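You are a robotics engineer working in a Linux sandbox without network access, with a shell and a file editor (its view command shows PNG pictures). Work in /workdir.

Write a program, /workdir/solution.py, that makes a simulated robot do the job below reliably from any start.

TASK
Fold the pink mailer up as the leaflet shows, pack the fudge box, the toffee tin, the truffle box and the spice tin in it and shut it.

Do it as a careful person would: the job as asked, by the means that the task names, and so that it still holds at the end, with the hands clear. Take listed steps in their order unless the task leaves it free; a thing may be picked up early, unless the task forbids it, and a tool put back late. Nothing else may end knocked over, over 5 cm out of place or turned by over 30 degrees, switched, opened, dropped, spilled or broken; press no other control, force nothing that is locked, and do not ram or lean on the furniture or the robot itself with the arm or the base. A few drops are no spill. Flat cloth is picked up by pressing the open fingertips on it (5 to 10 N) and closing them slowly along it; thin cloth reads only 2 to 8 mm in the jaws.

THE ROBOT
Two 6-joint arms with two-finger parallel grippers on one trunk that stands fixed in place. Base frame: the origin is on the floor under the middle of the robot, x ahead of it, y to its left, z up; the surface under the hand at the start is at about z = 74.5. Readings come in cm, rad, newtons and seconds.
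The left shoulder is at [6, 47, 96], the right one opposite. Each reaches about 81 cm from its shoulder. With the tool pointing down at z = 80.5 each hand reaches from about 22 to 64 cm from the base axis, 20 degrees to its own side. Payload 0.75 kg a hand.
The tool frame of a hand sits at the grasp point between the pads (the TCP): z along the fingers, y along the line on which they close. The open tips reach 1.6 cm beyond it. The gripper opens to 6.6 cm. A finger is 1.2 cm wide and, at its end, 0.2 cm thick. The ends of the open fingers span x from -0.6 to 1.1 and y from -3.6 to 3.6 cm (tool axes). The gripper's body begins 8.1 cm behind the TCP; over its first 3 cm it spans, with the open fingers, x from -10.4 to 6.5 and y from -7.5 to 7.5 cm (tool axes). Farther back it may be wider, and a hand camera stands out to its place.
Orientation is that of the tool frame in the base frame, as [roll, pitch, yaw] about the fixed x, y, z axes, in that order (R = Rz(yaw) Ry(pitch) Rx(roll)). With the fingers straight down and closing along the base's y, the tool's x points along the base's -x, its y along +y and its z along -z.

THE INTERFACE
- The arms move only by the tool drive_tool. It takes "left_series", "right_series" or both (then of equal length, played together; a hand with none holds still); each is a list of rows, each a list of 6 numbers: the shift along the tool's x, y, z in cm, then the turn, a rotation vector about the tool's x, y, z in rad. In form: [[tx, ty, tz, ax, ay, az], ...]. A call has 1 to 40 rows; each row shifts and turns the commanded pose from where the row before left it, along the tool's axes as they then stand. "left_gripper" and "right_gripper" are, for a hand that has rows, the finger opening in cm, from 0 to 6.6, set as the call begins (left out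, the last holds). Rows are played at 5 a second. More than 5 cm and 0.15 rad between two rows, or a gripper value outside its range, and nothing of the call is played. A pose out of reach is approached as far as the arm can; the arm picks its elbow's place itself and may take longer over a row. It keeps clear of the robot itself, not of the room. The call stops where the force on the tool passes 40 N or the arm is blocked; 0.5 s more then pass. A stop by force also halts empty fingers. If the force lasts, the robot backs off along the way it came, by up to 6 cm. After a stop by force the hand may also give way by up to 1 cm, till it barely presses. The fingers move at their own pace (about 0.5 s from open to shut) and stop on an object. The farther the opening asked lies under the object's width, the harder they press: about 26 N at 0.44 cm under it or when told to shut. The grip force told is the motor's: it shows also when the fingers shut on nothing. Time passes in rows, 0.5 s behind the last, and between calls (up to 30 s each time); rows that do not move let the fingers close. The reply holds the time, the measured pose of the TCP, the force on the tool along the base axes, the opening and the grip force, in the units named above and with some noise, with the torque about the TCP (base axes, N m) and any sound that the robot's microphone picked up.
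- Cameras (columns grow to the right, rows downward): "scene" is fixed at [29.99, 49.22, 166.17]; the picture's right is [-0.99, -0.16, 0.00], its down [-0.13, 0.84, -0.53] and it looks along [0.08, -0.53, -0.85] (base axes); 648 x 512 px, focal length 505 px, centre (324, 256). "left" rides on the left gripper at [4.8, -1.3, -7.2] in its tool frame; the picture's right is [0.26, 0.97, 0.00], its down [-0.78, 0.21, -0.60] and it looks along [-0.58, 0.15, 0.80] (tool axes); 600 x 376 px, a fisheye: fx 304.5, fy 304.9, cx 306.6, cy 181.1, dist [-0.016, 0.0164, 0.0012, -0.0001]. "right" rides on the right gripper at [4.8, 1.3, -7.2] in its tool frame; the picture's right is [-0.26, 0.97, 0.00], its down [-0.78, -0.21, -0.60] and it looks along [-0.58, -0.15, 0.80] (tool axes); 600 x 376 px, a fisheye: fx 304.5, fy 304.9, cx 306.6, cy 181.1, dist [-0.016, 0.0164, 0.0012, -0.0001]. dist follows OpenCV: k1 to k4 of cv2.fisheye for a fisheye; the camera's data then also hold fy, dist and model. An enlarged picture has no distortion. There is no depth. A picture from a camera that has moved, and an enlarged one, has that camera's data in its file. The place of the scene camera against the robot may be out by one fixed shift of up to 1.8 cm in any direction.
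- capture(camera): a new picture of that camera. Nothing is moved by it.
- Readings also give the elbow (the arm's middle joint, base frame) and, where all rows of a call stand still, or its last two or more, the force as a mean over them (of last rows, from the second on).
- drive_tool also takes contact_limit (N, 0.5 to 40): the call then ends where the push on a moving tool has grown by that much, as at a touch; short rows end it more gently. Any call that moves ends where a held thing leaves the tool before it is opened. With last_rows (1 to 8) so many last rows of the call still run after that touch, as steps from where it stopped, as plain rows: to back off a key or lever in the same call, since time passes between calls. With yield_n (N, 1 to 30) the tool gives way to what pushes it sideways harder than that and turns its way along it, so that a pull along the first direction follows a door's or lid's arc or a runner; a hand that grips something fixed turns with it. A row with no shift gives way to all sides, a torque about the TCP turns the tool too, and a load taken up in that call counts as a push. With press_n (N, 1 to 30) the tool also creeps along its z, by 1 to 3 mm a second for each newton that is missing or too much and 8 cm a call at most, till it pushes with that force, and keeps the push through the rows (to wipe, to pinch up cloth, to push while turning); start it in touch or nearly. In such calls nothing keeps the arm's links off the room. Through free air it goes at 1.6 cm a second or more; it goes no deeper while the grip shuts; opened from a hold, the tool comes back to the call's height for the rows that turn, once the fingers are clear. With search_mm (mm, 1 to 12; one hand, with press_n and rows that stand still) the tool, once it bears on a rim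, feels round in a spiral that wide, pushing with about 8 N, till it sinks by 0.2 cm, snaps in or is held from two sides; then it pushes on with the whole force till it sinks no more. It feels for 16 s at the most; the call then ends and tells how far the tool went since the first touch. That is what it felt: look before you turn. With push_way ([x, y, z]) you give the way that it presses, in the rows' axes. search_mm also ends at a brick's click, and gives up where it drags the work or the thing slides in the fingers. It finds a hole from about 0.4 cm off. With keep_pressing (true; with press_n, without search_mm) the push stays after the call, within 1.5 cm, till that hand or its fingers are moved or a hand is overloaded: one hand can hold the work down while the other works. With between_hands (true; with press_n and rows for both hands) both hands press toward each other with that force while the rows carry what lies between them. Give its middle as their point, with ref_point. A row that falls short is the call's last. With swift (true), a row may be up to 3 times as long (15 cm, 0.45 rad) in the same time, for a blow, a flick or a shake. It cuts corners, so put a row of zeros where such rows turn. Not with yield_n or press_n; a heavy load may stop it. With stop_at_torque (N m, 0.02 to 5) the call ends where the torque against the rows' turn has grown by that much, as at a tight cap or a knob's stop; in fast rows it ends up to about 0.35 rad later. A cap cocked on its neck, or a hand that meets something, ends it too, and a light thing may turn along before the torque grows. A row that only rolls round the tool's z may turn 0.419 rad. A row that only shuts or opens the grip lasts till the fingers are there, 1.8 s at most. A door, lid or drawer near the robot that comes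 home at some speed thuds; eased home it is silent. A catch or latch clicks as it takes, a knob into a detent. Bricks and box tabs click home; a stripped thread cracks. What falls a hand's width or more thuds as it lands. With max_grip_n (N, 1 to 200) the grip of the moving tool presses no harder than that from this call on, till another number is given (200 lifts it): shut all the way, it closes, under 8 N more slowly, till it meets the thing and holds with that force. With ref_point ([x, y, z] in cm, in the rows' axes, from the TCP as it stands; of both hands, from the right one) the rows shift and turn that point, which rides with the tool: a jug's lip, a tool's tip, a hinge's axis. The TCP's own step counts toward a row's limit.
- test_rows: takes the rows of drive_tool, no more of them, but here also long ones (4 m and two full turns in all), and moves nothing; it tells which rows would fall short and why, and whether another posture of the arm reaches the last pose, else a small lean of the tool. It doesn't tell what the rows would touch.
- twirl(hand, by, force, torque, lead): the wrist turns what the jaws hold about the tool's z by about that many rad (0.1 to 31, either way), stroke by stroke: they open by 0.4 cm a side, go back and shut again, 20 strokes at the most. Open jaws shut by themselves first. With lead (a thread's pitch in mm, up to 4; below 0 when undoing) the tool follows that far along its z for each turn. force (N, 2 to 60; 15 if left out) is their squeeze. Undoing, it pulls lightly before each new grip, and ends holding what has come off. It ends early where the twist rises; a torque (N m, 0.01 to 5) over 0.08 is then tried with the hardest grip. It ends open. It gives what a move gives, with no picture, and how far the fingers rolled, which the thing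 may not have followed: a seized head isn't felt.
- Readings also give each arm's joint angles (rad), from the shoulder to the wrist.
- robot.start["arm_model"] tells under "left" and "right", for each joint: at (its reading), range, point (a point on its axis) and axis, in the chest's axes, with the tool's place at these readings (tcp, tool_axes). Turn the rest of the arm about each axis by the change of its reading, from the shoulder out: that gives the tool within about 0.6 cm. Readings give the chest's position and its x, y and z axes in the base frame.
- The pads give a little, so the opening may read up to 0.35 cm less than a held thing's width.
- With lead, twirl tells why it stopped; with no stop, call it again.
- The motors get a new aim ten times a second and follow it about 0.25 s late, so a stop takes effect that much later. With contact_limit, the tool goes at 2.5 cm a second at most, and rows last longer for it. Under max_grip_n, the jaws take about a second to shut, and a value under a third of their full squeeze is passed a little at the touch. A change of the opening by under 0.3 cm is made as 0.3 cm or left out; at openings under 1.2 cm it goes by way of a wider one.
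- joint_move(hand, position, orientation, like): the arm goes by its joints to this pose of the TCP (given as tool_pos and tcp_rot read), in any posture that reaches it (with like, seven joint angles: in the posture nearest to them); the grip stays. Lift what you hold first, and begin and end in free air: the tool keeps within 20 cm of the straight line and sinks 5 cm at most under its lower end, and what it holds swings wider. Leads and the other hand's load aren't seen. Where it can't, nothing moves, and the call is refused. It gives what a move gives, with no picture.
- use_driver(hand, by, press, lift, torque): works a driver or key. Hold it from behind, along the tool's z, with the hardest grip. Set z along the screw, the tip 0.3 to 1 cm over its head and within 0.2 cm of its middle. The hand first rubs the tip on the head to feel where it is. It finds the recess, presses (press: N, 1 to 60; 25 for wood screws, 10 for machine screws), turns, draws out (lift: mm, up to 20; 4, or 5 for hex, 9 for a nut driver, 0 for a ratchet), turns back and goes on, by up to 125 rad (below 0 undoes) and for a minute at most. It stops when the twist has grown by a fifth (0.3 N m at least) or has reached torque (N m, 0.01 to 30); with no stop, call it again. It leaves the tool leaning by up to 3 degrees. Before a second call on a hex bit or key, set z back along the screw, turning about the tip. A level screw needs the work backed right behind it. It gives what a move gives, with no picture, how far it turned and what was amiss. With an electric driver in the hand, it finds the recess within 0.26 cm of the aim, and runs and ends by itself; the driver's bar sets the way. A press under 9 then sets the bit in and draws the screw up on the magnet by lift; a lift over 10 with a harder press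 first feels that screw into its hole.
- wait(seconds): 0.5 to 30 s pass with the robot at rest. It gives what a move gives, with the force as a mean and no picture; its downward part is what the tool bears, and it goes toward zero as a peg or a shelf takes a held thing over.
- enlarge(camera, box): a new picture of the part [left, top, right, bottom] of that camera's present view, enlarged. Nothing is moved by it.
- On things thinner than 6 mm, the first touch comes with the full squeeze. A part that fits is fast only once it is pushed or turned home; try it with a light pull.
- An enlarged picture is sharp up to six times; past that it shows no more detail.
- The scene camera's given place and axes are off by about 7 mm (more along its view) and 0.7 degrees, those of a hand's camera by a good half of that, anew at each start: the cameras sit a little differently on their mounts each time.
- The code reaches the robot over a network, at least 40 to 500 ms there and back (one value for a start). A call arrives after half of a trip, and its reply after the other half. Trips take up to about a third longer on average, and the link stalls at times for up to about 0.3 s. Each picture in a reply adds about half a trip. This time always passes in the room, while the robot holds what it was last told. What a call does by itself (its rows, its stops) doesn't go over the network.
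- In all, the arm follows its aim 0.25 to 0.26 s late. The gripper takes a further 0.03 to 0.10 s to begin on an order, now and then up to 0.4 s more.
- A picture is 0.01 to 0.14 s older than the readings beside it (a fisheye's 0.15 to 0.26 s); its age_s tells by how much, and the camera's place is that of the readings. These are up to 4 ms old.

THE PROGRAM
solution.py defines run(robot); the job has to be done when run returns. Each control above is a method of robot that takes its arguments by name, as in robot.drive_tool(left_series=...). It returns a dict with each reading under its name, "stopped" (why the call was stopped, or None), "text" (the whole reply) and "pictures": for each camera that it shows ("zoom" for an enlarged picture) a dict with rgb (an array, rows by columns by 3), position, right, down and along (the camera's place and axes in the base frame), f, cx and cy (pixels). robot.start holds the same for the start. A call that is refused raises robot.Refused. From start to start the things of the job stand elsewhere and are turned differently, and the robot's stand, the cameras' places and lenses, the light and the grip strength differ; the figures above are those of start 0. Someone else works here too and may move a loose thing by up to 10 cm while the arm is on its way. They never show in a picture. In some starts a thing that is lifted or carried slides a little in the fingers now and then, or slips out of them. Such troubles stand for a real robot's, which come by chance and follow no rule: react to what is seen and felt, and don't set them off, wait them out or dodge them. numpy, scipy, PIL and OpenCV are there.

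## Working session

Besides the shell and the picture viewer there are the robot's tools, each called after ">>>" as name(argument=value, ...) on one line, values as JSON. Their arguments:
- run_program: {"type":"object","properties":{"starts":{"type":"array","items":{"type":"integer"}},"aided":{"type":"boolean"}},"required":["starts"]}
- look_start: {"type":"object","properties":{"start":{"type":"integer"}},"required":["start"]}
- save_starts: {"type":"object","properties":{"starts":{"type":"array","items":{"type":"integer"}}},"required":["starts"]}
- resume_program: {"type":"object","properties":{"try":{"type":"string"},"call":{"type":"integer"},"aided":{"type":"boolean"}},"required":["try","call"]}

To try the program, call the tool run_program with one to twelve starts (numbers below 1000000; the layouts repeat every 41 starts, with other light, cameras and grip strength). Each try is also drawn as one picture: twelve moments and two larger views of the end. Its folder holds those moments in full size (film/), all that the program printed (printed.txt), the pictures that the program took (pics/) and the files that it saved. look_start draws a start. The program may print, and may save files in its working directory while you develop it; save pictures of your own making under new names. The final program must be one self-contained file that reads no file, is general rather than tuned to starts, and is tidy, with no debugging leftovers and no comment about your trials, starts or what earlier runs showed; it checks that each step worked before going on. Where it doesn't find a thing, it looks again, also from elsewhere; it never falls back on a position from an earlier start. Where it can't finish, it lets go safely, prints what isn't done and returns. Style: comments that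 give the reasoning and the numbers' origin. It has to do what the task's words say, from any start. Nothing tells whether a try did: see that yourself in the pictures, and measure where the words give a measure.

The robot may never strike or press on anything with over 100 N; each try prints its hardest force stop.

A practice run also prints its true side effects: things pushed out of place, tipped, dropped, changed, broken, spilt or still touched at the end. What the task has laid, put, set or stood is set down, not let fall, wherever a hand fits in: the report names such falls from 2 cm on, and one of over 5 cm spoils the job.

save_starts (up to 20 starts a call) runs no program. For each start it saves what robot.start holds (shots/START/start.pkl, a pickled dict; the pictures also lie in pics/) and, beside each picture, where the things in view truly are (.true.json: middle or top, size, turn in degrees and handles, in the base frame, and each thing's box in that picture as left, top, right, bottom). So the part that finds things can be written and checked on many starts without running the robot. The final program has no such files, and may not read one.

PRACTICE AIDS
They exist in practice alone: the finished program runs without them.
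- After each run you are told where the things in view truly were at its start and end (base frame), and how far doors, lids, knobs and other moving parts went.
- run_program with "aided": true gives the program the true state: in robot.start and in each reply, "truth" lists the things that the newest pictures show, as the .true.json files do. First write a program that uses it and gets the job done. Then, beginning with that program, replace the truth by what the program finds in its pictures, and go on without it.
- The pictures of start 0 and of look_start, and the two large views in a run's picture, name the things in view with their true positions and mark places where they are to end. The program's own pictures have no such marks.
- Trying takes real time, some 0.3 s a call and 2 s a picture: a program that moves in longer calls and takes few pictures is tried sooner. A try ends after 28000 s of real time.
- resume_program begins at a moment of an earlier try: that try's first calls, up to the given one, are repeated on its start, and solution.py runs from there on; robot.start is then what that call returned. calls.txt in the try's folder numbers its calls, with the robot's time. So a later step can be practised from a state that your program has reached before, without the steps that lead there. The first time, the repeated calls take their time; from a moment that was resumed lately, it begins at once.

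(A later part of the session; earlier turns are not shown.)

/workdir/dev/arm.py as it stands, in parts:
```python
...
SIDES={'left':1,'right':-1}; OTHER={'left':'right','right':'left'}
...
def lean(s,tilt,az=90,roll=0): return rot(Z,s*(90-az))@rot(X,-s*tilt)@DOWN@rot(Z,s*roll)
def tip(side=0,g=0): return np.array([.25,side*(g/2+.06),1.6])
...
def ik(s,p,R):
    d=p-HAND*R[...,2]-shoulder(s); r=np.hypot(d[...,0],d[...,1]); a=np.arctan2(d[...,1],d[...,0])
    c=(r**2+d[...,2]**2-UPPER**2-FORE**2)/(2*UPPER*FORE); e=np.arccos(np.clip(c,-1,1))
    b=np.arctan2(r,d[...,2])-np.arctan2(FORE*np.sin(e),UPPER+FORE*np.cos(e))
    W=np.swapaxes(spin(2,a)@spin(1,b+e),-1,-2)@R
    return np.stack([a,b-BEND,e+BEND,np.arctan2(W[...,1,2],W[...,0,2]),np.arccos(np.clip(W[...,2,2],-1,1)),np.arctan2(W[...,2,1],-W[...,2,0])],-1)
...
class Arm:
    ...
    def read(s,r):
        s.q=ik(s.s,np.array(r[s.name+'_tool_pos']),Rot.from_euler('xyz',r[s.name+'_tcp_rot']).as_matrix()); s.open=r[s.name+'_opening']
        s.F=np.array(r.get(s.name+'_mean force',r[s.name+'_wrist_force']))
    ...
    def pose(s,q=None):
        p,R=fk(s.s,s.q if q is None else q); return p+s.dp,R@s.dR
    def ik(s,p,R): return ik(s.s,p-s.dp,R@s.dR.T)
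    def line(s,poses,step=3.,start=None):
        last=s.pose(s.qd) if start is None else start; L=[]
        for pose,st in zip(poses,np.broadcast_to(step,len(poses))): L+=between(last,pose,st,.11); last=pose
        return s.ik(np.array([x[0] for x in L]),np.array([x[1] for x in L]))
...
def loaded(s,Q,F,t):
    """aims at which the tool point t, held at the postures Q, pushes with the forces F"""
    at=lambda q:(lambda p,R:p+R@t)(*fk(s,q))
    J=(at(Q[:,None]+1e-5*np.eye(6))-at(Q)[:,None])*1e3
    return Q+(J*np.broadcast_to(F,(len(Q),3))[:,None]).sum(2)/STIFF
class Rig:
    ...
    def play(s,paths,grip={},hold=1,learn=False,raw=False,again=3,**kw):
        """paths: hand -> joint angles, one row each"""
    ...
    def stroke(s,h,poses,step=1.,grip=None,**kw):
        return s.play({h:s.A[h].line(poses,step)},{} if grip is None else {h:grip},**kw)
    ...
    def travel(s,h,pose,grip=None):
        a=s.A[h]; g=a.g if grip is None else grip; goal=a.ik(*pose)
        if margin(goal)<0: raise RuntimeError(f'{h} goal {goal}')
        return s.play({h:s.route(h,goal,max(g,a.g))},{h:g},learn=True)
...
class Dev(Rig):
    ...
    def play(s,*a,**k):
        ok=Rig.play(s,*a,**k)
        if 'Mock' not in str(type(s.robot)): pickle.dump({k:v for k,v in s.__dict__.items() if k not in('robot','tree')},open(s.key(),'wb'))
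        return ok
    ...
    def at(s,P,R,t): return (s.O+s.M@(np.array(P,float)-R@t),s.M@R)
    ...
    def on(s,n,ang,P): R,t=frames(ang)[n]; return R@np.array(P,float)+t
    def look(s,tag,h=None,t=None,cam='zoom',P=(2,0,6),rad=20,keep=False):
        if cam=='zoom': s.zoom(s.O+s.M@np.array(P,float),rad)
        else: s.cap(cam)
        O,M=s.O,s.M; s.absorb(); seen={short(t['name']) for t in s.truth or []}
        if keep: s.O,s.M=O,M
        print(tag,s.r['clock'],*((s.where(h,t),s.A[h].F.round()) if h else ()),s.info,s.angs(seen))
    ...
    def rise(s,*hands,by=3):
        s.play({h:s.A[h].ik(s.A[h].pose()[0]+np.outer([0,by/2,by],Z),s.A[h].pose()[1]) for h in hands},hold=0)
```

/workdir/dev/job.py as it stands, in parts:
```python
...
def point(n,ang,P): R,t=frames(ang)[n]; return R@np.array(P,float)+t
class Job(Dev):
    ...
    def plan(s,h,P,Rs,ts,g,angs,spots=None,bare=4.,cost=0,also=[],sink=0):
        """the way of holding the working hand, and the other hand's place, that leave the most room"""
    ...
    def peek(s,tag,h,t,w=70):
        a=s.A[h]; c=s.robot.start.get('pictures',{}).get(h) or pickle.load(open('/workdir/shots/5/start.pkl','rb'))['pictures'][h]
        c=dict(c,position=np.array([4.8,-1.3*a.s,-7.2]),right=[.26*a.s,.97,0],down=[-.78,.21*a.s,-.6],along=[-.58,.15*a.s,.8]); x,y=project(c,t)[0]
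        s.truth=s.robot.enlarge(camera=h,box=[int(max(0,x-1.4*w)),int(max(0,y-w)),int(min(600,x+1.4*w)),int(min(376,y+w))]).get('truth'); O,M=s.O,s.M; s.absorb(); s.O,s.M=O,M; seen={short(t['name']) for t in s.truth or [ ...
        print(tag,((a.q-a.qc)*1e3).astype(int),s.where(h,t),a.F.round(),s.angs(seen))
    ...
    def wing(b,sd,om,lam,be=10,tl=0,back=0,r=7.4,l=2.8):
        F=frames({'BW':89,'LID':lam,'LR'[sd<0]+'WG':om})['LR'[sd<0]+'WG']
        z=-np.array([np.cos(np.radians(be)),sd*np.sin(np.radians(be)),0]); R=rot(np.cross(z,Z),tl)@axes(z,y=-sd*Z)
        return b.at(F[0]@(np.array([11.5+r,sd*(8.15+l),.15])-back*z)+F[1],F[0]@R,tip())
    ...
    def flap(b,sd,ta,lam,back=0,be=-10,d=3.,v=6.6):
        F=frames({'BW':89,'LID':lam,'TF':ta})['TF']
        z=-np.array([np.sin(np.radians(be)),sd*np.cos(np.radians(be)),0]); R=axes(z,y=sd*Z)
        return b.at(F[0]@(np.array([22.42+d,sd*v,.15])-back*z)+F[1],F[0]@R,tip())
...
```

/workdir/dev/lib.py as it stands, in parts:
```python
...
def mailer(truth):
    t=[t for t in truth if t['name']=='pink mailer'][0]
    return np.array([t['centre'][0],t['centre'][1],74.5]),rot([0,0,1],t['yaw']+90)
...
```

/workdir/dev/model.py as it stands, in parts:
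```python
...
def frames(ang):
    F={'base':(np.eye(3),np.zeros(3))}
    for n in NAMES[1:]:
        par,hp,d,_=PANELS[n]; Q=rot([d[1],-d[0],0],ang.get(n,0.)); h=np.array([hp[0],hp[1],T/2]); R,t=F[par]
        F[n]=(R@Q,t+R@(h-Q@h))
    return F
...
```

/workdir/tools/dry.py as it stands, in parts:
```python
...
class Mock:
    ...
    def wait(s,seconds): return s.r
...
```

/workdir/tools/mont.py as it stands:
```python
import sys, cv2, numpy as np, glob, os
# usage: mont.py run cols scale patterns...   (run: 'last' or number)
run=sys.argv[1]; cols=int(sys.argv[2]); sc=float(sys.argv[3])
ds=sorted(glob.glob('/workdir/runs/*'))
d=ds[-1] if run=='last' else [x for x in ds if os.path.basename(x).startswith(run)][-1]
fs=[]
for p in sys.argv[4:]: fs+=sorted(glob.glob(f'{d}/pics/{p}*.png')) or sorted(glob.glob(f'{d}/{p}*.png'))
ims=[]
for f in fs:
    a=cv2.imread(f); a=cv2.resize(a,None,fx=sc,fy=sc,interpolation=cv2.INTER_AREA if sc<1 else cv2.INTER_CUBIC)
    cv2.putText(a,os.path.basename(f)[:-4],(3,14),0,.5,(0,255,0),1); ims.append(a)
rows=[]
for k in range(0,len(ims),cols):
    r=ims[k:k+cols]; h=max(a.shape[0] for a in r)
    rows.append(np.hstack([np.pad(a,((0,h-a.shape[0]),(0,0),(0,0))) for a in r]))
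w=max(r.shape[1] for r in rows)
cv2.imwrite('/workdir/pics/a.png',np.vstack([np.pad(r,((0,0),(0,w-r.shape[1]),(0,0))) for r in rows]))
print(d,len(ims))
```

```bash
cd /workdir; awk '$2>685 && $2<722' runs/094*/calls.txt | paste -sd' '; ls dev/states | grep "^71[0-9]"
```

```text
410 688.0 s drive_tool 411 688.2 s enlarge 412 691.4 s drive_tool 413 694.7 s drive_tool 414 696.6 s drive_tool 415 698.2 s drive_tool 416 698.4 s enlarge 417 702.2 s drive_tool 418 702.5 s enlarge 419 706.5 s drive_tool 420 706.7 s enlarge 421 709.1 s drive_tool 422 709.3 s enlarge 423 710.9 s drive_tool 424 711.2 s enlarge 425 713.3 s drive_tool 426 713.5 s enlarge 427 716.1 s drive_tool 428 720.8 s drive_tool
710.9_39.53_-9.61.pkl
713.3_31.13_-8.83.pkl
716.1_31.1_-27.22.pkl
```

>>> resume_program(try="094_start5", call=426, aided=true)

```text
start 5: the program ran to its end; ended at 743 s after 23 calls; force stops 0; side effects: none; picture: runs/095_start5/film.png
truly, at the start (base frame, cm): pink mailer middle [33.4, -2.4, 74.6], turned -93.0 degrees; fudge box middle [41.5, 40.4, 76.3], turned 143.0 degrees; pink mailer inside top [33.8, -2.4, 74.8], turned -93.0 degrees; toffee tin middle [35.6, 33.6, 76.3], turned 132.0 degrees; truffle box middle [34.4, -45.9, 76.3], turned 6.0 degrees; spice tin middle [34.0, -36.9, 76.3], turned -5.0 degrees; pink mailer left outer wall middle [34.2, 9.8, 74.6], turned to -0.0 degrees (shut 90.0, open 0.0); pink mailer left wall top middle [34.4, 13.1, 74.6], turned to 0.0 degrees (shut 90.0, open 0.0); pink mailer left inner wall middle [34.6, 16.2, 74.6], turned to 0.0 degrees (shut 90.0, open 0.0); pink mailer left front ear middle [25.7, 9.6, 74.6], turned to -0.0 degrees (shut 90.0, open 0.0); pink mailer left back ear middle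 [42.5, 8.6, 74.6], turned to 0.0 degrees (shut 90.0, open 0.0); pink mailer right inner wall middle [32.3, -21.0, 74.6], turned to 0.0 degrees (shut 90.0, open 0.0); pink mailer right wall top middle [32.5, -17.8, 74.6], turned to 0.0 degrees (shut 90.0, open 0.0); pink mailer front wall middle [24.9, -1.9, 74.6], turned to 0.0 degrees (shut 90.0, open 0.0); pink mailer back wall middle [42.0, -2.9, 74.6], turned to -0.0 degrees (shut 90.0, open 0.0); pink mailer right outer wall middle [32.7, -14.6, 74.6], turned to -0.0 degrees (shut 90.0, open 0.0)
truly, at the end (base frame, cm): pink mailer middle [48.4, -1.6, 80.3], turned -90.0 degrees; fudge box middle [47.2, 3.8, 77.9], turned 0.0 degrees; toffee tin middle [35.4, -2.3, 75.5], turned 147.0 degrees; truffle box middle [47.2, -7.9, 78.1], turned -180.0 degrees; spice tin middle [44.5, -2.2, 75.8], turned 101.0 degrees; pink mailer right lid wing middle [39.0, -10.1, 81.2], turned to 82.3 degrees (shut 90.0, open 0.0); pink mailer right wall top middle [42.6, -10.6, 80.3], turned to 94.2 degrees (shut 90.0, open 0.0); pink mailer right outer wall middle [45.5, -11.0, 80.3], turned to 89.5 degrees (shut 90.0, open 0.0); pink mailer right inner wall middle [45.5, -10.3, 80.3], turned to 85.1 degrees (shut 90.0, open 0.0); pink mailer lid middle [37.9, -1.6, 83.1], turned to 31.7 degrees (shut 90.0, open 0.0); pink mailer tuck flap middle [32.1, -1.7, 77.9], turned to 31.9 degrees (shut 90.0, open 0.0); pink mailer back wall middle [45.5, -1.6, 86.0], turned to 90.2 degrees (shut 90.0, open 0.0); pink mailer front wall middle [45.5, -1.6, 74.6], turned to 89.6 degrees (shut 90.0, open 0.0); pink mailer left wall top middle [42.6, 7.4, 80.3], turned to 93.9 degrees (shut 90.0, open 0.0); pink mailer left outer wall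 middle [45.4, 7.7, 80.3], turned to 89.5 degrees (shut 90.0, open 0.0); first sweets board middle [38.6, 37.0, 74.9], turned 139.0 degrees
truly, parts that move: pink mailer left outer wall turns from 90 (shut) to 0 (open) degrees: -0 at the start, -0 to 89.5 on the way, 89.5 at the end; pink mailer left wall top turns from 90 (shut) to 0 (open) degrees: 0 at the start, 0 to 95 on the way, 93.9 at the end; pink mailer left inner wall turns from 90 (shut) to 0 (open) degrees: 0 at the start, 0 to 88.5 on the way, 88.5 at the end; pink mailer left front ear turns from 90 (shut) to 0 (open) degrees: -0 at the start, -0 to 89.5 on the way, 89.5 at the end; pink mailer left back ear turns from 90 (shut) to 0 (open) degrees: 0 at the start, 0 to 0 on the way, 0 at the end; pink mailer right inner wall turns from 90 (shut) to 0 (open) degrees: 0 at the start, 0 to 87.8 on the way, 85.1 at the end; pink mailer right wall top turns from 90 (shut) to 0 (open) degrees: 0 at the start, 0 to 95 on the way, 94.2 at the end; pink mailer front wall turns from 90 (shut) to 0 (open) degrees: 0 at the start, 0 to 89.6 on the way, 89.6 at the end
state 713.3 0.36
at [-2 26 -4  6 10 41] [-1.7  -6.31 16.99] [-3. -3. -7.] LID=30 TF=-0 LWG=82 RWG=82
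pinch 0.2 [10.  4.  6.] 727.1 [[38.2, -1.5, 74.7] yaw -2 tilt 0] LID=33 TF=10 LWG=82? RWG=83
(60, 55) 0.2 [ 9.  5. -3.] 730.7 [[38.4, -1.2, 74.7] yaw 2 tilt 0] LID=53 TF=56 LWG=82? RWG=88
(100, 55) 0.2 [ 8.  4. -4.] 733.3 [[46.1, -1.6, 79.0] yaw 1 tilt 44] LID=48 TF=56 LWG=82? RWG=88
(118, 55) 0.2 [11.  5. -6.] 735.3 [[49.9, -1.7, 82.5] yaw 0 tilt 75] LID=34 TF=58 LWG=82? RWG=86
(116, 65) 0.2 [3. 0. 2.] 737.0 [[49.4, -1.7, 83.1] yaw 0 tilt 82] LID=34 TF=59 LWG=82? RWG=85
(110, 74) 0.2 [3. 1. 3.] 738.7 [[48.7, -1.7, 82.0] yaw -1 tilt 85] LID=34 TF=59 LWG=82? RWG=85
in [ -5 -14 -15 -35  -3  72] [-5.   -6.51  6.82] [3. 1. 3.] LID=34 TF=59 LWG=85 RWG=85
open 2.52 [-3. -1. -9.] 740.4 [[50.0, -1.6, 80.0] yaw 0 tilt 74] LID=33 TF=32 LWG=84 RWG=84
off 2.52 [  7.   5. -10.] 742.4 [[48.4, -1.6, 80.3] yaw 0 tilt 90] LID=32 TF=32 LWG=84? RWG=82
```

```bash
cd /workdir
cat > solution.py <<'E'
import sys; sys.path.insert(0,'/workdir/dev')
from job import *
def run(robot):
    b=Job(robot); b.show='LID LWG RWG TF'.split(); h='right'; a=b.A[h]; s=a.s; t=tip(); k=dict(be=-20,d=2.3,v=6.3); L=b.A['left']
    b.travel('right',(np.array([33,-27,100.]),DOWN)); lam=30
    R=lean(1,30,50,0); on=lambda l,w,r=3.2:b.at(point('LID',{'BW':89,'LID':l},(11.5+r,-1,-w)),R,t)
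    b.travel('left',on(30,3),0)
    def tell(tag,keep=True): b.look(f'{tag} {a.open} {a.F.round()} {L.F.round()}',P=(0,0,8),rad=13,keep=keep)
    b.travel(h,b.flap(s,0,lam+6,5,**k),6.6); b.stroke(h,[b.flap(s,0,lam+6,**k)],1.2); b.stroke(h,[b.flap(s,0,lam+16,**k)],.8,grip=0,hold=2)
    b.stroke(h,[b.flap(s,*x,**k) for x in[(5,52),(25,55)]],1.); tell('pinch')
    n=lambda l:-b.M@np.array([np.cos(np.radians(l+10)),0,np.sin(np.radians(l+10))])
    b.play({'left':np.r_[L.line([on(55,.1)],.8),loaded(1,L.ik(*on(55,.1))[None],8*n(55),t)]}); tell('held')
    for K in([(60,55)],[(85,55),(100,55)],[(118,55)],[(116,65)],[(110,74)]):
        Q=a.line([b.flap(s,*x,**k) for x in K],1.); l=K[-1][1]
        b.play({h:Q,'left':loaded(1,L.ik(*on(l,.1))[None],8*n(l),t)}); tell(K[-1])
    b.peek('in',h,t,300)
    b.play({h:a.q[None]},{h:2.5}); tell('open'); p,Q=a.pose(); b.stroke(h,[(p-5*Q[:,2],Q)],1.5); tell('off')
    b.play({'left':loaded(1,L.line([on(76,.1,5),on(84,.1,7),on(90,.1,8.5)],.8),-5*Z,t)}); tell('down')
    b.play({'left':loaded(1,L.q[None],-12*Z,t)}); tell('pressed'); b.rise('left',by=6); tell('end',False); b.robot.wait(seconds=3); tell('end')
E
tools/py tools/dry.py t713.3 2>&1 | tail -3 | cut -c1-120
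```

```text
end 2.5 [ 1. -1. -8.] [  6. -11.  -4.] 749.9 [[38.2, -1.5, 74.6] yaw -2 tilt 0] LID=30 TF=-0 LWG=82 RWG=82
end 2.5 [ 1. -1. -8.] [  6. -11.  -4.] 749.9 [[38.2, -1.5, 74.6] yaw -2 tilt 0] LID=30 TF=-0 LWG=82 RWG=82
dry ok 749.9
```

>>> resume_program(try="094_start5", call=426, aided=true)

```text
start 5: the program ran to its end; ended at 758 s after 33 calls; force stops 0; side effects: none; picture: runs/096_start5/film.png
truly, at the start (base frame, cm): pink mailer middle [33.4, -2.4, 74.6], turned -93.0 degrees; fudge box middle [41.5, 40.4, 76.3], turned 143.0 degrees; pink mailer inside top [33.8, -2.4, 74.8], turned -93.0 degrees; toffee tin middle [35.6, 33.6, 76.3], turned 132.0 degrees; truffle box middle [34.4, -45.9, 76.3], turned 6.0 degrees; spice tin middle [34.0, -36.9, 76.3], turned -5.0 degrees; pink mailer left outer wall middle [34.2, 9.8, 74.6], turned to -0.0 degrees (shut 90.0, open 0.0); pink mailer left wall top middle [34.4, 13.1, 74.6], turned to 0.0 degrees (shut 90.0, open 0.0); pink mailer left inner wall middle [34.6, 16.2, 74.6], turned to 0.0 degrees (shut 90.0, open 0.0); pink mailer left front ear middle [25.7, 9.6, 74.6], turned to -0.0 degrees (shut 90.0, open 0.0); pink mailer left back ear middle [42.5, 8.6, 74.6], turned to 0.0 degrees (shut 90.0, open 0.0); pink mailer right inner wall middle [32.3, -21.0, 74.6], turned to 0.0 degrees (shut 90.0, open 0.0); pink mailer right wall top middle [32.5, -17.8, 74.6], turned to 0.0 degrees (shut 90.0, open 0.0); pink mailer front wall middle [24.9, -1.9, 74.6], turned to 0.0 degrees (shut 90.0, open 0.0); pink mailer back wall middle [42.0, -2.9, 74.6], turned to -0.0 degrees (shut 90.0, open 0.0); pink mailer right outer wall middle [32.7, -14.6, 74.6], turned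 to -0.0 degrees (shut 90.0, open 0.0)
truly, at the end (base frame, cm): pink mailer middle [32.9, -1.5, 74.6], turned -81.0 degrees; fudge box middle [34.4, 4.1, 75.8], turned 9.0 degrees; pink mailer inside top [33.3, -1.4, 74.8], turned -81.0 degrees; toffee tin middle [36.2, -1.7, 75.8], turned 42.0 degrees; truffle box middle [35.7, -7.0, 75.8], turned -169.0 degrees; spice tin middle [31.3, -2.2, 75.8], turned 85.0 degrees; pink mailer lid middle [33.3, -1.4, 82.4], turned to 68.4 degrees (shut 90.0, open 0.0); pink mailer right wall top middle [34.4, -10.4, 80.4], turned to 94.8 degrees (shut 90.0, open 0.0); pink mailer right lid wing middle [33.8, -9.8, 80.4], turned to 87.7 degrees (shut 90.0, open 0.0); pink mailer right outer wall middle [34.4, -10.7, 77.6], turned to 89.6 degrees (shut 90.0, open 0.0); pink mailer right inner wall middle [34.3, -10.1, 77.5], turned to 85.6 degrees (shut 90.0, open 0.0); pink mailer tuck flap middle [25.8, -2.7, 83.4], turned to 39.5 degrees (shut 90.0, open 0.0); pink mailer back wall middle [38.4, -0.6, 77.6], turned to 91.3 degrees (shut 90.0, open 0.0); pink mailer left lid wing middle [31.1, 6.6, 80.4], turned to 87.9 degrees (shut 90.0, open 0.0); pink mailer left wall top middle [31.4, 7.4, 80.4], turned to 94.7 degrees (shut 90.0, open 0.0); pink mailer front wall middle [27.3, -2.4, 77.5], turned to 90.0 degrees (shut 90.0, open 0.0)
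truly, parts that move: pink mailer left outer wall turns from 90 (shut) to 0 (open) degrees: -0 at the start, -0 to 89.5 on the way, 89.5 at the end; pink mailer left wall top turns from 90 (shut) to 0 (open) degrees: 0 at the start, 0 to 95.1 on the way, 94.7 at the end; pink mailer left inner wall turns from 90 (shut) to 0 (open) degrees: 0 at the start, 0 to 88.5 on the way, 85.3 at the end; pink mailer left front ear turns from 90 (shut) to 0 (open) degrees: -0 at the start, -0 to 89.5 on the way, 89.5 at the end; pink mailer left back ear turns from 90 (shut) to 0 (open) degrees: 0 at the start, 0 to 0 on the way, 0 at the end; pink mailer right inner wall turns from 90 (shut) to 0 (open) degrees: 0 at the start, 0 to 87.7 on the way, 85.6 at the end; pink mailer right wall top turns from 90 (shut) to 0 (open) degrees: 0 at the start, 0 to 95.1 on the way, 94.8 at the end; pink mailer front wall turns from 90 (shut) to 0 (open) degrees: 0 at the start, 0 to 91.3 on the way, 90 at the end
state 713.3 0.36
pinch 0.2 [ 8.  5. -4.] [ 1. -1.  3.] 730.5 [[38.6, -1.4, 74.7] yaw -1 tilt 1] LID=53 TF=20 LWG=88 RWG=88
held 0.23 [ 2.  3. -6.] [ 17. -13.  15.] 733.5 [[38.2, -1.5, 74.9] yaw 2 tilt 2] LID=58 TF=15 LWG=88 RWG=88
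(60, 55) 0.23 [  6.   6. -10.] [10. -6. 13.] 735.9 [[38.0, -1.2, 74.6] yaw 2 tilt 0] LID=58 TF=48 LWG=88 RWG=88
(100, 55) 0.38 [  7.   1. -12.] [ 9.  0. 14.] 738.6 [[38.2, -1.2, 74.7] yaw 9 tilt 1] LID=64 TF=78 LWG=88 RWG=88
(118, 55) 0.49 [  9.   2. -18.] [ 8.  3. 15.] 740.4 [[38.4, -1.5, 75.1] yaw 11 tilt 3] LID=71 TF=85 LWG=88 RWG=88
(116, 65) 0.58 [ 1. -7. -0.] [ 9. -2. 17.] 742.0 [[38.4, -1.8, 75.3] yaw 11 tilt 4] LID=74 TF=87 LWG=88 RWG=88
(110, 74) 0.7 [ 2. -7.  5.] [ 8. -3. 16.] 743.6 [[38.3, -1.3, 74.8] yaw 11 tilt 1] LID=75 TF=89 LWG=88 RWG=88
in [-18 -11 -14 -32  -1 125] [-4.59 -6.92  6.66] [ 2. -7.  5.] LID=75 TF=89 LWG=88 RWG=88
open 2.52 [-3.  1. -9.] [ 7. -1. 14.] 745.3 [[38.2, -1.1, 74.6] yaw 13 tilt 0] LID=76 TF=56 LWG=88 RWG=88
off 2.52 [  8.   5. -10.] [ 6. -4. 11.] 747.3 [[37.7, -1.3, 74.6] yaw 15 tilt 0] LID=86 TF=47 LWG=88 RWG=88
down 2.52 [ 5.  4. -8.] [ 10. -14.   1.] 750.5 [[33.0, -1.5, 74.6] yaw 9 tilt 0] LID=86 TF=44 LWG=88 RWG=88
pressed 2.52 [ 6.  4. -9.] [ 2. -5. 22.] 751.9 [[32.9, -1.5, 74.6] yaw 9 tilt 0] LID=86 TF=41 LWG=88 RWG=88
end 2.52 [  5.   4. -10.] [ 0.  2. -7.] 753.7 [[32.9, -1.5, 74.6] yaw 9 tilt 0] LID=68 TF=40 LWG=88 RWG=88
end 2.52 [  5.   4. -10.] [ 0.  2. -7.] 753.7 [[32.9, -1.5, 74.6] yaw 9 tilt 0] LID=68 TF=40 LWG=88 RWG=88
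```

```bash
cd /workdir
cat > solution.py <<'E'
import sys; sys.path.insert(0,'/workdir/dev')
from job import *
def run(robot):
    b=Job(robot); b.show='LID LWG RWG TF'.split(); h='right'; a=b.A[h]; s=a.s; t=tip(); k=dict(be=-20,d=3.,v=5.8); L=b.A['left']
    b.travel('right',(np.array([33,-27,100.]),DOWN)); lam=30
    R=lean(1,35,50,0); on=lambda l,w,r=2.3,v=-4:b.at(point('LID',{'BW':89,'LID':l},(11.5+r,v,-w)),R,t)
    b.travel('left',on(30,3),0)
    def tell(tag,keep=True):
        b.look(f'{tag} {a.open} {a.F.round()} {L.F.round()}',P=(0,0,8),rad=13,keep=keep)
        O,M=mailer(b.truth); F=frames(b.ang)['TF']; p,Q=a.pose(); print('      pinch',F[0].T@(M.T@(p+Q@t-O)-F[1])-[22.42,0,0],((a.q-a.qc)*1e3).astype(int))
    def flap(ta,l):
        p,Q=b.flap(s,ta,l,**k); Q2=b.flap(s,ta+np.interp(ta,[0,110],[5,20]),l,**k)[1]; return p+Q@t-Q2@t,Q2
    b.travel(h,b.flap(s,0,lam+6,5,**k),6.6); b.stroke(h,[b.flap(s,0,lam+6,**k)],1.2); b.stroke(h,[b.flap(s,0,lam+12,**k)],.8,grip=0,hold=2); tell('pinch')
    b.stroke(h,[flap(5,46),flap(20,46)],1.); tell('carry')
    n=lambda l:-b.M@np.array([np.cos(np.radians(l+15)),0,np.sin(np.radians(l+15))])
    b.play({'left':np.r_[L.line([on(46,.1)],.8),loaded(1,L.ik(*on(46,.1))[None],5*n(46),t)]}); tell('held')
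    for K in([(60,46)],[(85,46),(100,46)],[(115,48)],[(114,60)],[(108,72)]):
        Q=a.line([flap(*x) for x in K],1.); l=K[-1][1]
        b.play({h:Q,'left':loaded(1,L.ik(*on(l,.1))[None],5*n(l),t)}); tell(K[-1])
    b.peek('in',h,t,300)
    b.play({h:a.q[None]},{h:2.5}); tell('open'); p,Q=a.pose(); b.stroke(h,[(p-5*Q[:,2],Q)],1.5); tell('off')
    b.rise('left'); tell('free',False)
    b.play({'left':L.line([on(65,3,8,0),on(72,.1,8,0),on(90,.1,8.5,0)],.8)}); tell('down')
    b.play({'left':loaded(1,L.q[None],-12*Z,t)}); tell('pressed'); b.rise('left',by=6); tell('end',False)
E
tools/py tools/dry.py t713.3 2>&1 | tail -3 | cut -c1-120
```

```text
    if margin(np.r_[[a.qd],Q])<-.07 or (Q[:,2]<BEND+.01).any(): raise RuntimeError(f'{h} cannot reach {Q.min(0)} {Q.max(
                                                                ^^^^^^^^^^^^^^^^^^^^^^^^^^^^^^^^^^^^^^^^^^^^^^^^^^^^^^^^
RuntimeError: right cannot reach [ 0.67  0.58  2.2   2.23  0.99 -3.12] [0.68 0.62 2.22 2.31 1.03 3.1 ]
```

>>> resume_program(try="094_start5", call=426, aided=true)

```text
start 5: the program crashed; ended at 744 s after 19 calls; force stops 0; side effects: gift lid is still touched; gift flap is still touched; gift right dust is still touched; gift right roll is still touched; picture: runs/097_start5/film.png
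truly, at the start (base frame, cm): pink mailer middle [33.4, -2.4, 74.6], turned -93.0 degrees; fudge box middle [41.5, 40.4, 76.3], turned 143.0 degrees; pink mailer inside top [33.8, -2.4, 74.8], turned -93.0 degrees; toffee tin middle [35.6, 33.6, 76.3], turned 132.0 degrees; truffle box middle [34.4, -45.9, 76.3], turned 6.0 degrees; spice tin middle [34.0, -36.9, 76.3], turned -5.0 degrees; pink mailer left outer wall middle [34.2, 9.8, 74.6], turned to -0.0 degrees (shut 90.0, open 0.0); pink mailer left wall top middle [34.4, 13.1, 74.6], turned to 0.0 degrees (shut 90.0, open 0.0); pink mailer left inner wall middle [34.6, 16.2, 74.6], turned to 0.0 degrees (shut 90.0, open 0.0); pink mailer left front ear middle [25.7, 9.6, 74.6], turned to -0.0 degrees (shut 90.0, open 0.0); pink mailer left back ear middle [42.5, 8.6, 74.6], turned to 0.0 degrees (shut 90.0, open 0.0); pink mailer right inner wall middle [32.3, -21.0, 74.6], turned to 0.0 degrees (shut 90.0, open 0.0); pink mailer right wall top middle [32.5, -17.8, 74.6], turned to 0.0 degrees (shut 90.0, open 0.0); pink mailer front wall middle [24.9, -1.9, 74.6], turned to 0.0 degrees (shut 90.0, open 0.0); pink mailer back wall middle [42.0, -2.9, 74.6], turned to -0.0 degrees (shut 90.0, open 0.0); pink mailer right outer wall middle [32.7, -14.6, 74.6], turned to -0.0 degrees (shut 90.0, open 0.0)
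truly, at the end (base frame, cm): pink mailer middle [38.1, -1.8, 75.4], turned -79.0 degrees; fudge box middle [38.9, 3.8, 76.1], turned 12.0 degrees; pink mailer inside top [38.5, -1.8, 75.5], turned -79.0 degrees; toffee tin middle [41.3, -1.9, 76.6], turned 48.0 degrees; truffle box middle [41.2, -7.0, 77.0], turned -167.0 degrees; spice tin middle [36.6, -2.9, 76.6], turned 92.0 degrees; pink mailer lid middle [38.4, -1.2, 83.3], turned to 65.4 degrees (shut 90.0, open 0.0); pink mailer right lid wing middle [39.1, -9.6, 82.0], turned to 88.1 degrees (shut 90.0, open 0.0); pink mailer right wall top middle [39.7, -10.3, 81.8], turned to 94.0 degrees (shut 90.0, open 0.0); pink mailer right inner wall middle [39.7, -10.1, 78.9], turned to 85.6 degrees (shut 90.0, open 0.0); pink mailer tuck flap middle [32.8, -2.3, 83.0], turned to 97.0 degrees (shut 90.0, open 0.0); pink mailer right outer wall middle [39.8, -10.8, 79.0], turned to 89.5 degrees (shut 90.0, open 0.0); pink mailer back wall middle [43.5, -0.6, 78.3], turned to 91.3 degrees (shut 90.0, open 0.0); pink mailer front wall middle [32.6, -2.7, 78.2], turned to 91.3 degrees (shut 90.0, open 0.0); pink mailer left lid wing middle [36.0, 6.6, 80.8], turned to 88.3 degrees (shut 90.0, open 0.0); pink mailer left wall top middle [36.3, 7.4, 80.5], turned to 93.8 degrees (shut 90.0, open 0.0)
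truly, parts that move: pink mailer left outer wall turns from 90 (shut) to 0 (open) degrees: -0 at the start, -0 to 89.5 on the way, 89.5 at the end; pink mailer left wall top turns from 90 (shut) to 0 (open) degrees: 0 at the start, 0 to 95 on the way, 93.8 at the end; pink mailer left inner wall turns from 90 (shut) to 0 (open) degrees: 0 at the start, 0 to 88.5 on the way, 88.5 at the end; pink mailer left front ear turns from 90 (shut) to 0 (open) degrees: -0 at the start, -0 to 89.5 on the way, 89.5 at the end; pink mailer left back ear turns from 90 (shut) to 0 (open) degrees: 0 at the start, 0 to 0 on the way, 0 at the end; pink mailer right inner wall turns from 90 (shut) to 0 (open) degrees: 0 at the start, 0 to 85.6 on the way, 85.6 at the end; pink mailer right wall top turns from 90 (shut) to 0 (open) degrees: 0 at the start, 0 to 95 on the way, 94 at the end; pink mailer front wall turns from 90 (shut) to 0 (open) degrees: 0 at the start, 0 to 91.3 on the way, 91.3 at the end
state 713.3 0.36
pinch 0.26 [ 1. -2.  1.] [0. 3. 6.] 728.9 [[39.2, -1.4, 74.7] yaw 5 tilt 1] LID=46 TF=-7 LWG=88 RWG=88
      pinch [ 4.25 -5.39  0.5 ] [  1  -8 -15  -5  10  54]
carry 0.23 [ -3.   0. -10.] [0. 4. 4.] 731.5 [[39.4, -1.3, 74.7] yaw 3 tilt 0] LID=47 TF=19 LWG=88 RWG=88
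      pinch [ 4.62 -5.41  0.64] [ 8 35 -6  0 16 65]
held 0.46 [ -5.   0. -13.] [ 20. -13.  18.] 734.5 [[39.1, -1.1, 75.3] yaw 10 tilt 4] LID=59 TF=-2 LWG=88 RWG=88
      pinch [ 4.88 -4.61 -0.23] [ 15  34  -6 -26   8  63]
(60, 46) 0.52 [  5.  10. -19.] [ 7.  4. 15.] 737.4 [[38.9, -0.9, 75.1] yaw 10 tilt 3] LID=59 TF=40 LWG=88 RWG=88
      pinch [ 4.44 -4.95 -0.43] [ 17  64 -14 -31  19  76]
(100, 46) 0.43 [ 11.  10. -24.] [ 4.  1. 14.] 740.2 [[38.1, -1.6, 75.2] yaw 10 tilt 4] LID=58 TF=92 LWG=88 RWG=88
      pinch [ 3.61 -4.98 -0.64] [  5  76 -11 -39  17  93]
(115, 48) 0.81 [ 11.  10. -28.] [ 3.  5. 14.] 742.1 [[38.3, -1.7, 75.4] yaw 12 tilt 5] LID=65 TF=95 LWG=88 RWG=88
      pinch [ 3.28 -4.86 -0.59] [  1  82 -13 -55   9 140]
(114, 60) 1.28 [ 2. -2.  0.] [ 8. -7. 17.] 743.9 [[38.1, -1.8, 75.4] yaw 11 tilt 4] LID=65 TF=97 LWG=88 RWG=88
      pinch [ 3.37 -4.93 -0.42] [ -7   6  -8 -53 -11 163]
Traceback (most recent call last):
  File "solution.py", line 19, in run
    b.play({h:Q,'left':loaded(1,L.ik(*on(l,.1))[None],5*n(l),t)}); tell(K[-1])
    ~~~~~~^^^^^^^^^^^^^^^^^^^^^^^^^^^^^^^^^^^^^^^^^^^^^^^^^^^^^^^
  File "/workdir/dev/arm.py", line 176, in play
    ok=Rig.play(s,*a,**k)
  File "/workdir/dev/arm.py", line 86, in play
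    if margin(np.r_[[a.qd],Q])<-.07 or (Q[:,2]<BEND+.01).any(): raise RuntimeError(f'{h} cannot reach {Q.min(0)} {Q.max(0)}')
                                                                ^^^^^^^^^^^^^^^^^^^^^^^^^^^^^^^^^^^^^^^^^^^^^^^^^^^^^^^^^^^^^
RuntimeError: right cannot reach [ 0.65  0.58  2.19  2.2   1.   -3.1 ] [0.67 0.63 2.21 2.27 1.03 3.11]
```

```bash
cd /workdir; cat > /tmp/t.py <<'E'
import sys; sys.path.insert(0,'/workdir/dev')
from job import *
class B: 
    flap=Job.flap; at=Job.at
b=B()
for x,y,yaw in((38,-1.5,0),(42,0,0),(46,0,0),(40,5,0),(40,-6,0),(40,0,15),(40,0,-15),(40,0,30)):
  b.O=np.array([x,y,74.5]); b.M=rot(Z,yaw); o=[]
  for be in(-30,-20,-10,0):
    Q=np.array([ik(-1,*b.flap(-1,ta,l,be=be,d=3,v=5.8)) for ta,l in[(0,36),(25,46),(70,46),(115,46),(135,48),(134,60),(125,72)]]); Q[:,5]=np.unwrap(Q[:,5]); Q[:,3]=np.unwrap(Q[:,3])
    o.append(f'{be}: j6 {Q[0,5]:.2f}..{Q[-1,5]:.2f} j4 {Q[:,3].min():.2f},{Q[:,3].max():.2f} j5 {Q[:,4].min():.2f} j2 {Q[:,1].max():.2f}')
  print(x,y,yaw,' | '.join(o[1:3]))
E
tools/py /tmp/t.py
```

```text
38 -1.5 0 -20: j6 -0.19..-3.14 j4 1.66,2.18 j5 0.98 j2 0.81 | -10: j6 -0.20..-3.20 j4 1.89,2.16 j5 1.19 j2 0.75
42 0 0 -20: j6 -0.08..-3.02 j4 1.62,2.09 j5 0.95 j2 0.88 | -10: j6 -0.09..-3.08 j4 1.84,2.10 j5 1.15 j2 0.80
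46 0 0 -20: j6 0.03..-2.91 j4 1.57,1.97 j5 0.94 j2 0.95 | -10: j6 0.01..-2.98 j4 1.78,2.01 j5 1.15 j2 0.84
40 5 0 -20: j6 -0.08..-3.02 j4 1.71,2.21 j5 0.87 j2 0.90 | -10: j6 -0.10..-3.08 j4 1.95,2.22 j5 1.08 j2 0.81
40 -6 0 -20: j6 -0.18..-3.13 j4 1.56,2.03 j5 1.04 j2 0.80 | -10: j6 -0.18..-3.19 j4 1.76,2.01 j5 1.25 j2 0.74
40 0 15 -20: j6 0.11..-2.85 j4 1.40,1.78 j5 1.10 j2 0.98 | -10: j6 0.09..-2.91 j4 1.57,1.75 j5 1.28 j2 0.86
40 0 -15 -20: j6 -0.35..-3.29 j4 2.03,2.69 j5 0.84 j2 0.77 | -10: j6 -0.35..-3.31 j4 2.30,2.63 j5 1.10 j2 0.74
40 0 30 -20: j6 0.41..-2.66 j4 1.21,1.68 j5 1.29 j2 1.18 | -10: j6 0.34..-2.70 j4 1.37,1.59 j5 1.46 j2 1.03
```

```bash
cd /workdir
python3 - <<'E'
s=open('solution.py').read()
s=s.replace("R=lean(1,35,50,0); on","""ways=[(tl,az,ro) for tl in(20,30,40) for az in(110,130,150,170) for ro in(0,45,90,-45,-90)]; A=[{'LID':l} for l in(30,46,72)]
    i,_=b.plan('left',np.array([point('LID',{'BW':89,**x},(13.8,-4,-w)) for x,w in zip(A,(3,.1,.1))]),[lean(1,*w) for w in ways],t,0,A,bare=2.2); R=lean(1,*ways[i]); print(ways[i])
    on""").replace("ta+np.interp(ta,[0,110],[5,20])","min(184-l,ta+np.interp(ta,[0,110],[5,20]))")
open('solution.py','w').write(s)
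E
tools/py tools/dry.py t713.3 2>&1 | (head -3; tail -1) | cut -c1-120
```

```text
state 713.3 0.0
  plan 44 [1.42 8.73 0.72]
(40, 110, -90)
```

```bash
cd /workdir; tools/py tools/dry.py t713.3 2>&1 | tail -1 | cut -c1-160
```

```text
dry ok 755.7
```

>>> resume_program(try="094_start5", call=426, aided=true)

```text
start 5: the program ran to its end; ended at 761 s after 34 calls; force stops 1, the hardest at 62 N; side effects: gift back is still touched; picture: runs/098_start5/film.png
truly, at the start (base frame, cm): pink mailer middle [33.4, -2.4, 74.6], turned -93.0 degrees; fudge box middle [41.5, 40.4, 76.3], turned 143.0 degrees; pink mailer inside top [33.8, -2.4, 74.8], turned -93.0 degrees; toffee tin middle [35.6, 33.6, 76.3], turned 132.0 degrees; truffle box middle [34.4, -45.9, 76.3], turned 6.0 degrees; spice tin middle [34.0, -36.9, 76.3], turned -5.0 degrees; pink mailer left outer wall middle [34.2, 9.8, 74.6], turned to -0.0 degrees (shut 90.0, open 0.0); pink mailer left wall top middle [34.4, 13.1, 74.6], turned to 0.0 degrees (shut 90.0, open 0.0); pink mailer left inner wall middle [34.6, 16.2, 74.6], turned to 0.0 degrees (shut 90.0, open 0.0); pink mailer left front ear middle [25.7, 9.6, 74.6], turned to -0.0 degrees (shut 90.0, open 0.0); pink mailer left back ear middle [42.5, 8.6, 74.6], turned to 0.0 degrees (shut 90.0, open 0.0); pink mailer right inner wall middle [32.3, -21.0, 74.6], turned to 0.0 degrees (shut 90.0, open 0.0); pink mailer right wall top middle [32.5, -17.8, 74.6], turned to 0.0 degrees (shut 90.0, open 0.0); pink mailer front wall middle [24.9, -1.9, 74.6], turned to 0.0 degrees (shut 90.0, open 0.0); pink mailer back wall middle [42.0, -2.9, 74.6], turned to -0.0 degrees (shut 90.0, open 0.0); pink mailer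 right outer wall middle [32.7, -14.6, 74.6], turned to -0.0 degrees (shut 90.0, open 0.0)
truly, at the end (base frame, cm): pink mailer middle [28.6, 1.0, 78.1], turned -64.0 degrees; fudge box middle [25.6, 6.9, 77.6], turned 31.0 degrees; pink mailer inside top [28.9, 1.2, 78.4], turned -64.0 degrees; toffee tin middle [28.2, 3.7, 79.0], turned 72.0 degrees; truffle box middle [31.9, -3.0, 81.3], turned -147.0 degrees; spice tin middle [24.9, 0.9, 77.8], turned 137.0 degrees; pink mailer back wall middle [32.0, 4.1, 82.5], turned to 90.8 degrees (shut 90.0, open 0.0); pink mailer right lid wing middle [28.9, -5.3, 88.2], turned to 87.0 degrees (shut 90.0, open 0.0); pink mailer right wall top middle [30.1, -6.3, 85.8], turned to 94.0 degrees (shut 90.0, open 0.0); pink mailer lid middle [26.2, 2.8, 87.8], turned to 41.2 degrees (shut 90.0, open 0.0); pink mailer right inner wall middle [31.1, -6.2, 83.1], turned to 85.3 degrees (shut 90.0, open 0.0); pink mailer right outer wall middle [31.4, -6.8, 83.3], turned to 89.5 degrees (shut 90.0, open 0.0); pink mailer front wall middle [22.8, -1.5, 79.0], turned to 89.5 degrees (shut 90.0, open 0.0); pink mailer tuck flap middle [19.7, 0.1, 89.3], turned to 55.0 degrees (shut 90.0, open 0.0); pink mailer left lid wing middle [21.9, 9.1, 83.8], turned to 86.9 degrees (shut 90.0, open 0.0); pink mailer left wall top middle [22.5, 9.3, 81.0], turned to 94.8 degrees (shut 90.0, open 0.0)
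truly, parts that move: pink mailer left outer wall turns from 90 (shut) to 0 (open) degrees: -0 at the start, -0 to 89.5 on the way, 89.5 at the end; pink mailer left wall top turns from 90 (shut) to 0 (open) degrees: 0 at the start, 0 to 95.2 on the way, 94.8 at the end; pink mailer left inner wall turns from 90 (shut) to 0 (open) degrees: 0 at the start, 0 to 88.5 on the way, 88.5 at the end; pink mailer left front ear turns from 90 (shut) to 0 (open) degrees: -0 at the start, -0 to 89.5 on the way, 89.5 at the end; pink mailer left back ear turns from 90 (shut) to 0 (open) degrees: 0 at the start, 0 to 0 on the way, 0 at the end; pink mailer right inner wall turns from 90 (shut) to 0 (open) degrees: 0 at the start, 0 to 87.8 on the way, 85.3 at the end; pink mailer right wall top turns from 90 (shut) to 0 (open) degrees: 0 at the start, 0 to 95.5 on the way, 94 at the end; pink mailer front wall turns from 90 (shut) to 0 (open) degrees: 0 at the start, 0 to 89.5 on the way, 89.5 at the end
. 8.] 735.6 [[36.9, -1.1, 74.6] yaw 0 tilt 0] LID=32 TF=38 LWG=83 RWG=83
      pinch [ 3.41 -5.98  0.6 ] [  4  14 -13  -2  22  49]
(60, 46) 0.29 [9. 5. 0.] [ 8. -4.  3.] 738.4 [[36.2, -0.9, 74.7] yaw 7 tilt 0] LID=32 TF=77 LWG=83 RWG=84
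      pinch [ 3.59 -5.86  0.18] [ -2  17 -24  -2  32  74]
   NOTE 741.2 ['stopped in row 9 (right hand): the arm was blocked; the commanded pose is now the measured one']
(100, 46) 0.99 [-10.  -4.   4.] [ 3. -3.  0.] 741.2 [[35.8, -0.7, 74.9] yaw 11 tilt 2] LID=32 TF=94 LWG=83 RWG=83
      pinch [ 3.91 -5.76 -0.28] [0 0 0 0 0 0]
   NOTE 743.0 ['stopped in row 4 (right hand): the arm was blocked; the commanded pose is now the measured one']
(115, 48) 0.9 [-8. -2.  5.] [ 4. -1.  1.] 743.0 [[37.2, 0.0, 75.7] yaw 11 tilt 10] LID=32 TF=94 LWG=83 RWG=83
      pinch [ 5.09 -5.82 -1.45] [0 0 0 0 0 0]
   NOTE 745.0 ['stopped in row 5 (right hand): the force on the tool passed its limit at 62 N (the readings are from after the stop); the commanded pose is now the measured one']
(114, 60) 0.99 [-4. -0.  0.] [ 2. -1.  2.] 745.0 [[37.2, 0.0, 75.7] yaw 11 tilt 10] LID=33 TF=97 LWG=83 RWG=84
      pinch [ 4.97 -5.72 -1.59] [0 0 0 0 0 0]
   NOTE 746.7 ['stopped in row 4 (right hand): the arm was blocked; the commanded pose is now the measured one']
(108, 72) 0.7 [ 2.  5. -5.] [-2.  2. -1.] 746.7 [[36.5, -0.2, 75.4] yaw 12 tilt 5] LID=46 TF=96 LWG=88 RWG=89
      pinch [ 3.57 -5.47 -0.98] [0 0 0 0 0 0]
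in [0 0 0 0 0 0] [-5.84 -5.3  11.29] [ 2.  5. -5.] LID=46 TF=96 LWG=88 RWG=89
open 2.52 [-2.  2. -5.] [ 0.  3. -3.] 748.5 [[36.9, 0.0, 75.3] yaw 15 tilt 6] LID=44 TF=74 LWG=87 RWG=87
      pinch [ 4.32 -5.23 -0.24] [ -2 -13   0   9  10  -8]
off 2.49 [ 9.  6. -9.] [-1.  1. -4.] 750.5 [[36.6, -0.3, 75.3] yaw 15 tilt 7] LID=42 TF=55 LWG=87 RWG=87
      pinch [ 4.22 -9.78 -1.34] [-4 -7 -8 21 10 -7]
free 2.49 [ 6.  5. -9.] [-1.  1. -9.] 752.2 [[37.2, -0.5, 76.6] yaw 16 tilt 14] LID=42 TF=55 LWG=87 RWG=87
      pinch [ 4.95 -9.33 -1.43] [-4 -8 -6 21 10 -8]
down 2.49 [ 6.  4. -7.] [ 3. -1.  4.] 757.4 [[28.1, 2.1, 75.6] yaw 20 tilt 9] LID=42 TF=55 LWG=87 RWG=87
      pinch [ -1.88 -14.42  -0.52] [ -5 -11  -3  22  12  -9]
pressed 2.49 [ 5.  4. -8.] [ 2. -1.  3.] 758.8 [[26.7, 2.6, 74.9] yaw 23 tilt 3] LID=42 TF=55 LWG=87 RWG=87
      pinch [ -2.19 -15.41  -0.49] [ -5 -12  -2  21  12  -9]
end 2.49 [ 5.  3. -7.] [-1.  2. -9.] 760.4 [[28.6, 1.0, 78.1] yaw 26 tilt 24] LID=41 TF=55 LWG=87 RWG=87
      pinch [ -0.33 -13.14  -0.71] [ -6 -11  -3  20  14  -9]
```

```bash
cd /workdir; head -12 runs/098*/printed.txt | cut -c1-170; python3 - <<'E'
import glob,os
print([os.path.basename(f)[:3] for f in sorted(glob.glob(sorted(glob.glob('/workdir/runs/098*'))[0]+'/pics/*.png'))])
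E
python3 tools/mont.py last 3 .62 $(ls runs/098*/pics/*.png | sed -n '2,6p;10p' | xargs -n1 basename | cut -c1-3)
```

```text
state 713.3 0.36
  plan 44 [1.42 8.73 1.05]
(40, 110, -90)
pinch 0.2 [6. 2. 5.] [-3.  2.  2.] 730.7 [[38.2, -1.5, 74.7] yaw -2 tilt 0] LID=32 TF=7 LWG=83 RWG=82
      pinch [ 3.21 -5.87  0.83] [ -2 -15 -19  22  14  47]
carry 0.2 [-2. -3.  1.] [-4.  2.  2.] 733.1 [[38.1, -1.4, 74.8] yaw -2 tilt 2] LID=32 TF=37 LWG=83 RWG=83
      pinch [ 4.02 -5.96  0.72] [ -1  14 -10  16  27  48]
held 0.2 [-2. -3. -1.] [6. 2. 8.] 735.6 [[36.9, -1.1, 74.6] yaw 0 tilt 0] LID=32 TF=38 LWG=83 RWG=83
      pinch [ 3.41 -5.98  0.6 ] [  4  14 -13  -2  22  49]
(60, 46) 0.29 [9. 5. 0.] [ 8. -4.  3.] 738.4 [[36.2, -0.9, 74.7] yaw 7 tilt 0] LID=32 TF=77 LWG=83 RWG=84
      pinch [ 3.59 -5.86  0.18] [ -2  17 -24  -2  32  74]
   NOTE 741.2 ['stopped in row 9 (right hand): the arm was blocked; the commanded pose is now the measured one']
['508', '509', '515', '517', '519', '521', '523', '525', '527', '529', '530', '532', '534', '537', '539', '541', '543']
/workdir/runs/098_start5 6
```

View /workdir/pics/a.png

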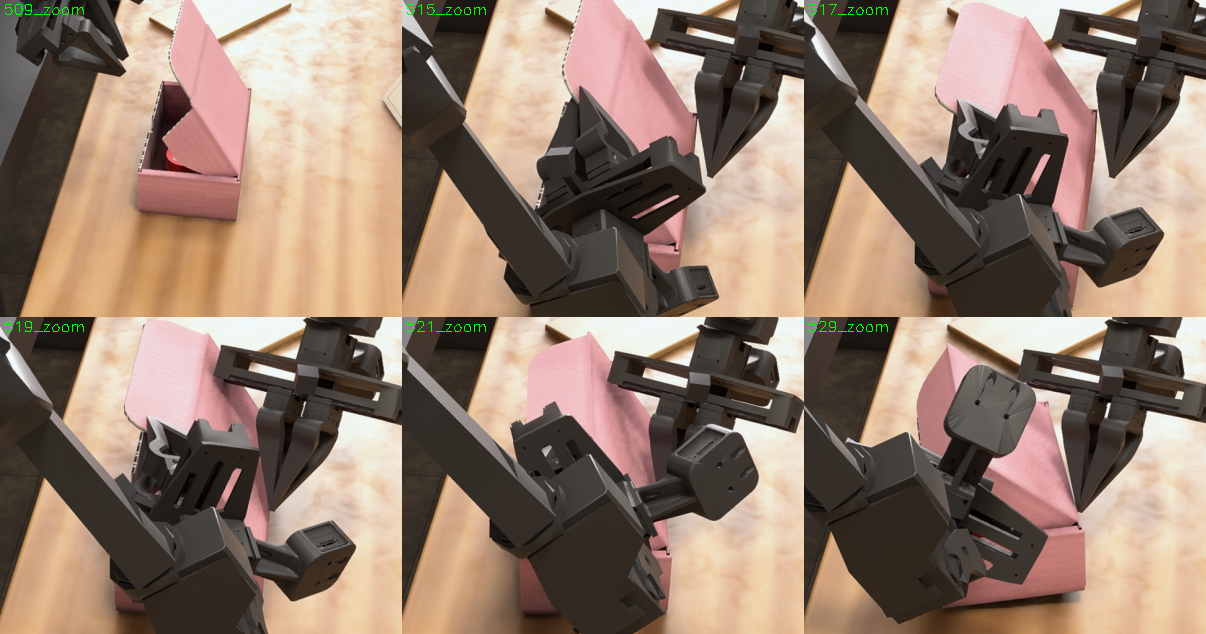

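```bash
cd /workdir
cat > solution.py <<'E'
import sys; sys.path.insert(0,'/workdir/dev')
from job import *
def run(robot):
    b=Job(robot); b.show='LID LWG RWG TF'.split(); t=tip(); k=dict(r=8.1,l=2.1,be=12); W=lambda *a,**x:b.wing(*a,**x,**k)
    b.O=np.array([40.,-1.4,74.5]); b.M=rot(Z,-6)
    go=lambda f,xs,**k:b.play({h:b.A[h].ik(*map(np.array,zip(*[f(h,s,x) for x in xs]))) for h,s in SIDES.items()},**k)
    tell=lambda tag,keep=True:b.look(f"{tag} {[a.open for a in b.A.values()]} {b.A['left'].F.round()}",'right',tip(),P=(2,0,7),rad=12,keep=keep)
    go(lambda h,s,x:W(s,89,x,tl=10),(68,68)); tell('out')
    go(lambda h,s,x:W(s,89,68,tl=10),(0,0),grip={h:1.3 for h in SIDES}); tell('open'); robot.wait(seconds=2); tell('wait')
    go(lambda h,s,x:W(s,89,68,tl=10,back=x),(1,2,3,5,8,11),grip={h:2. for h in SIDES}); tell('off',False);  robot.wait(seconds=10); tell('wait')
E
tools/py tools/dry.py t706.5 2>&1 | tail -1 | cut -c1-160
```

```text
dry ok 711.5
```

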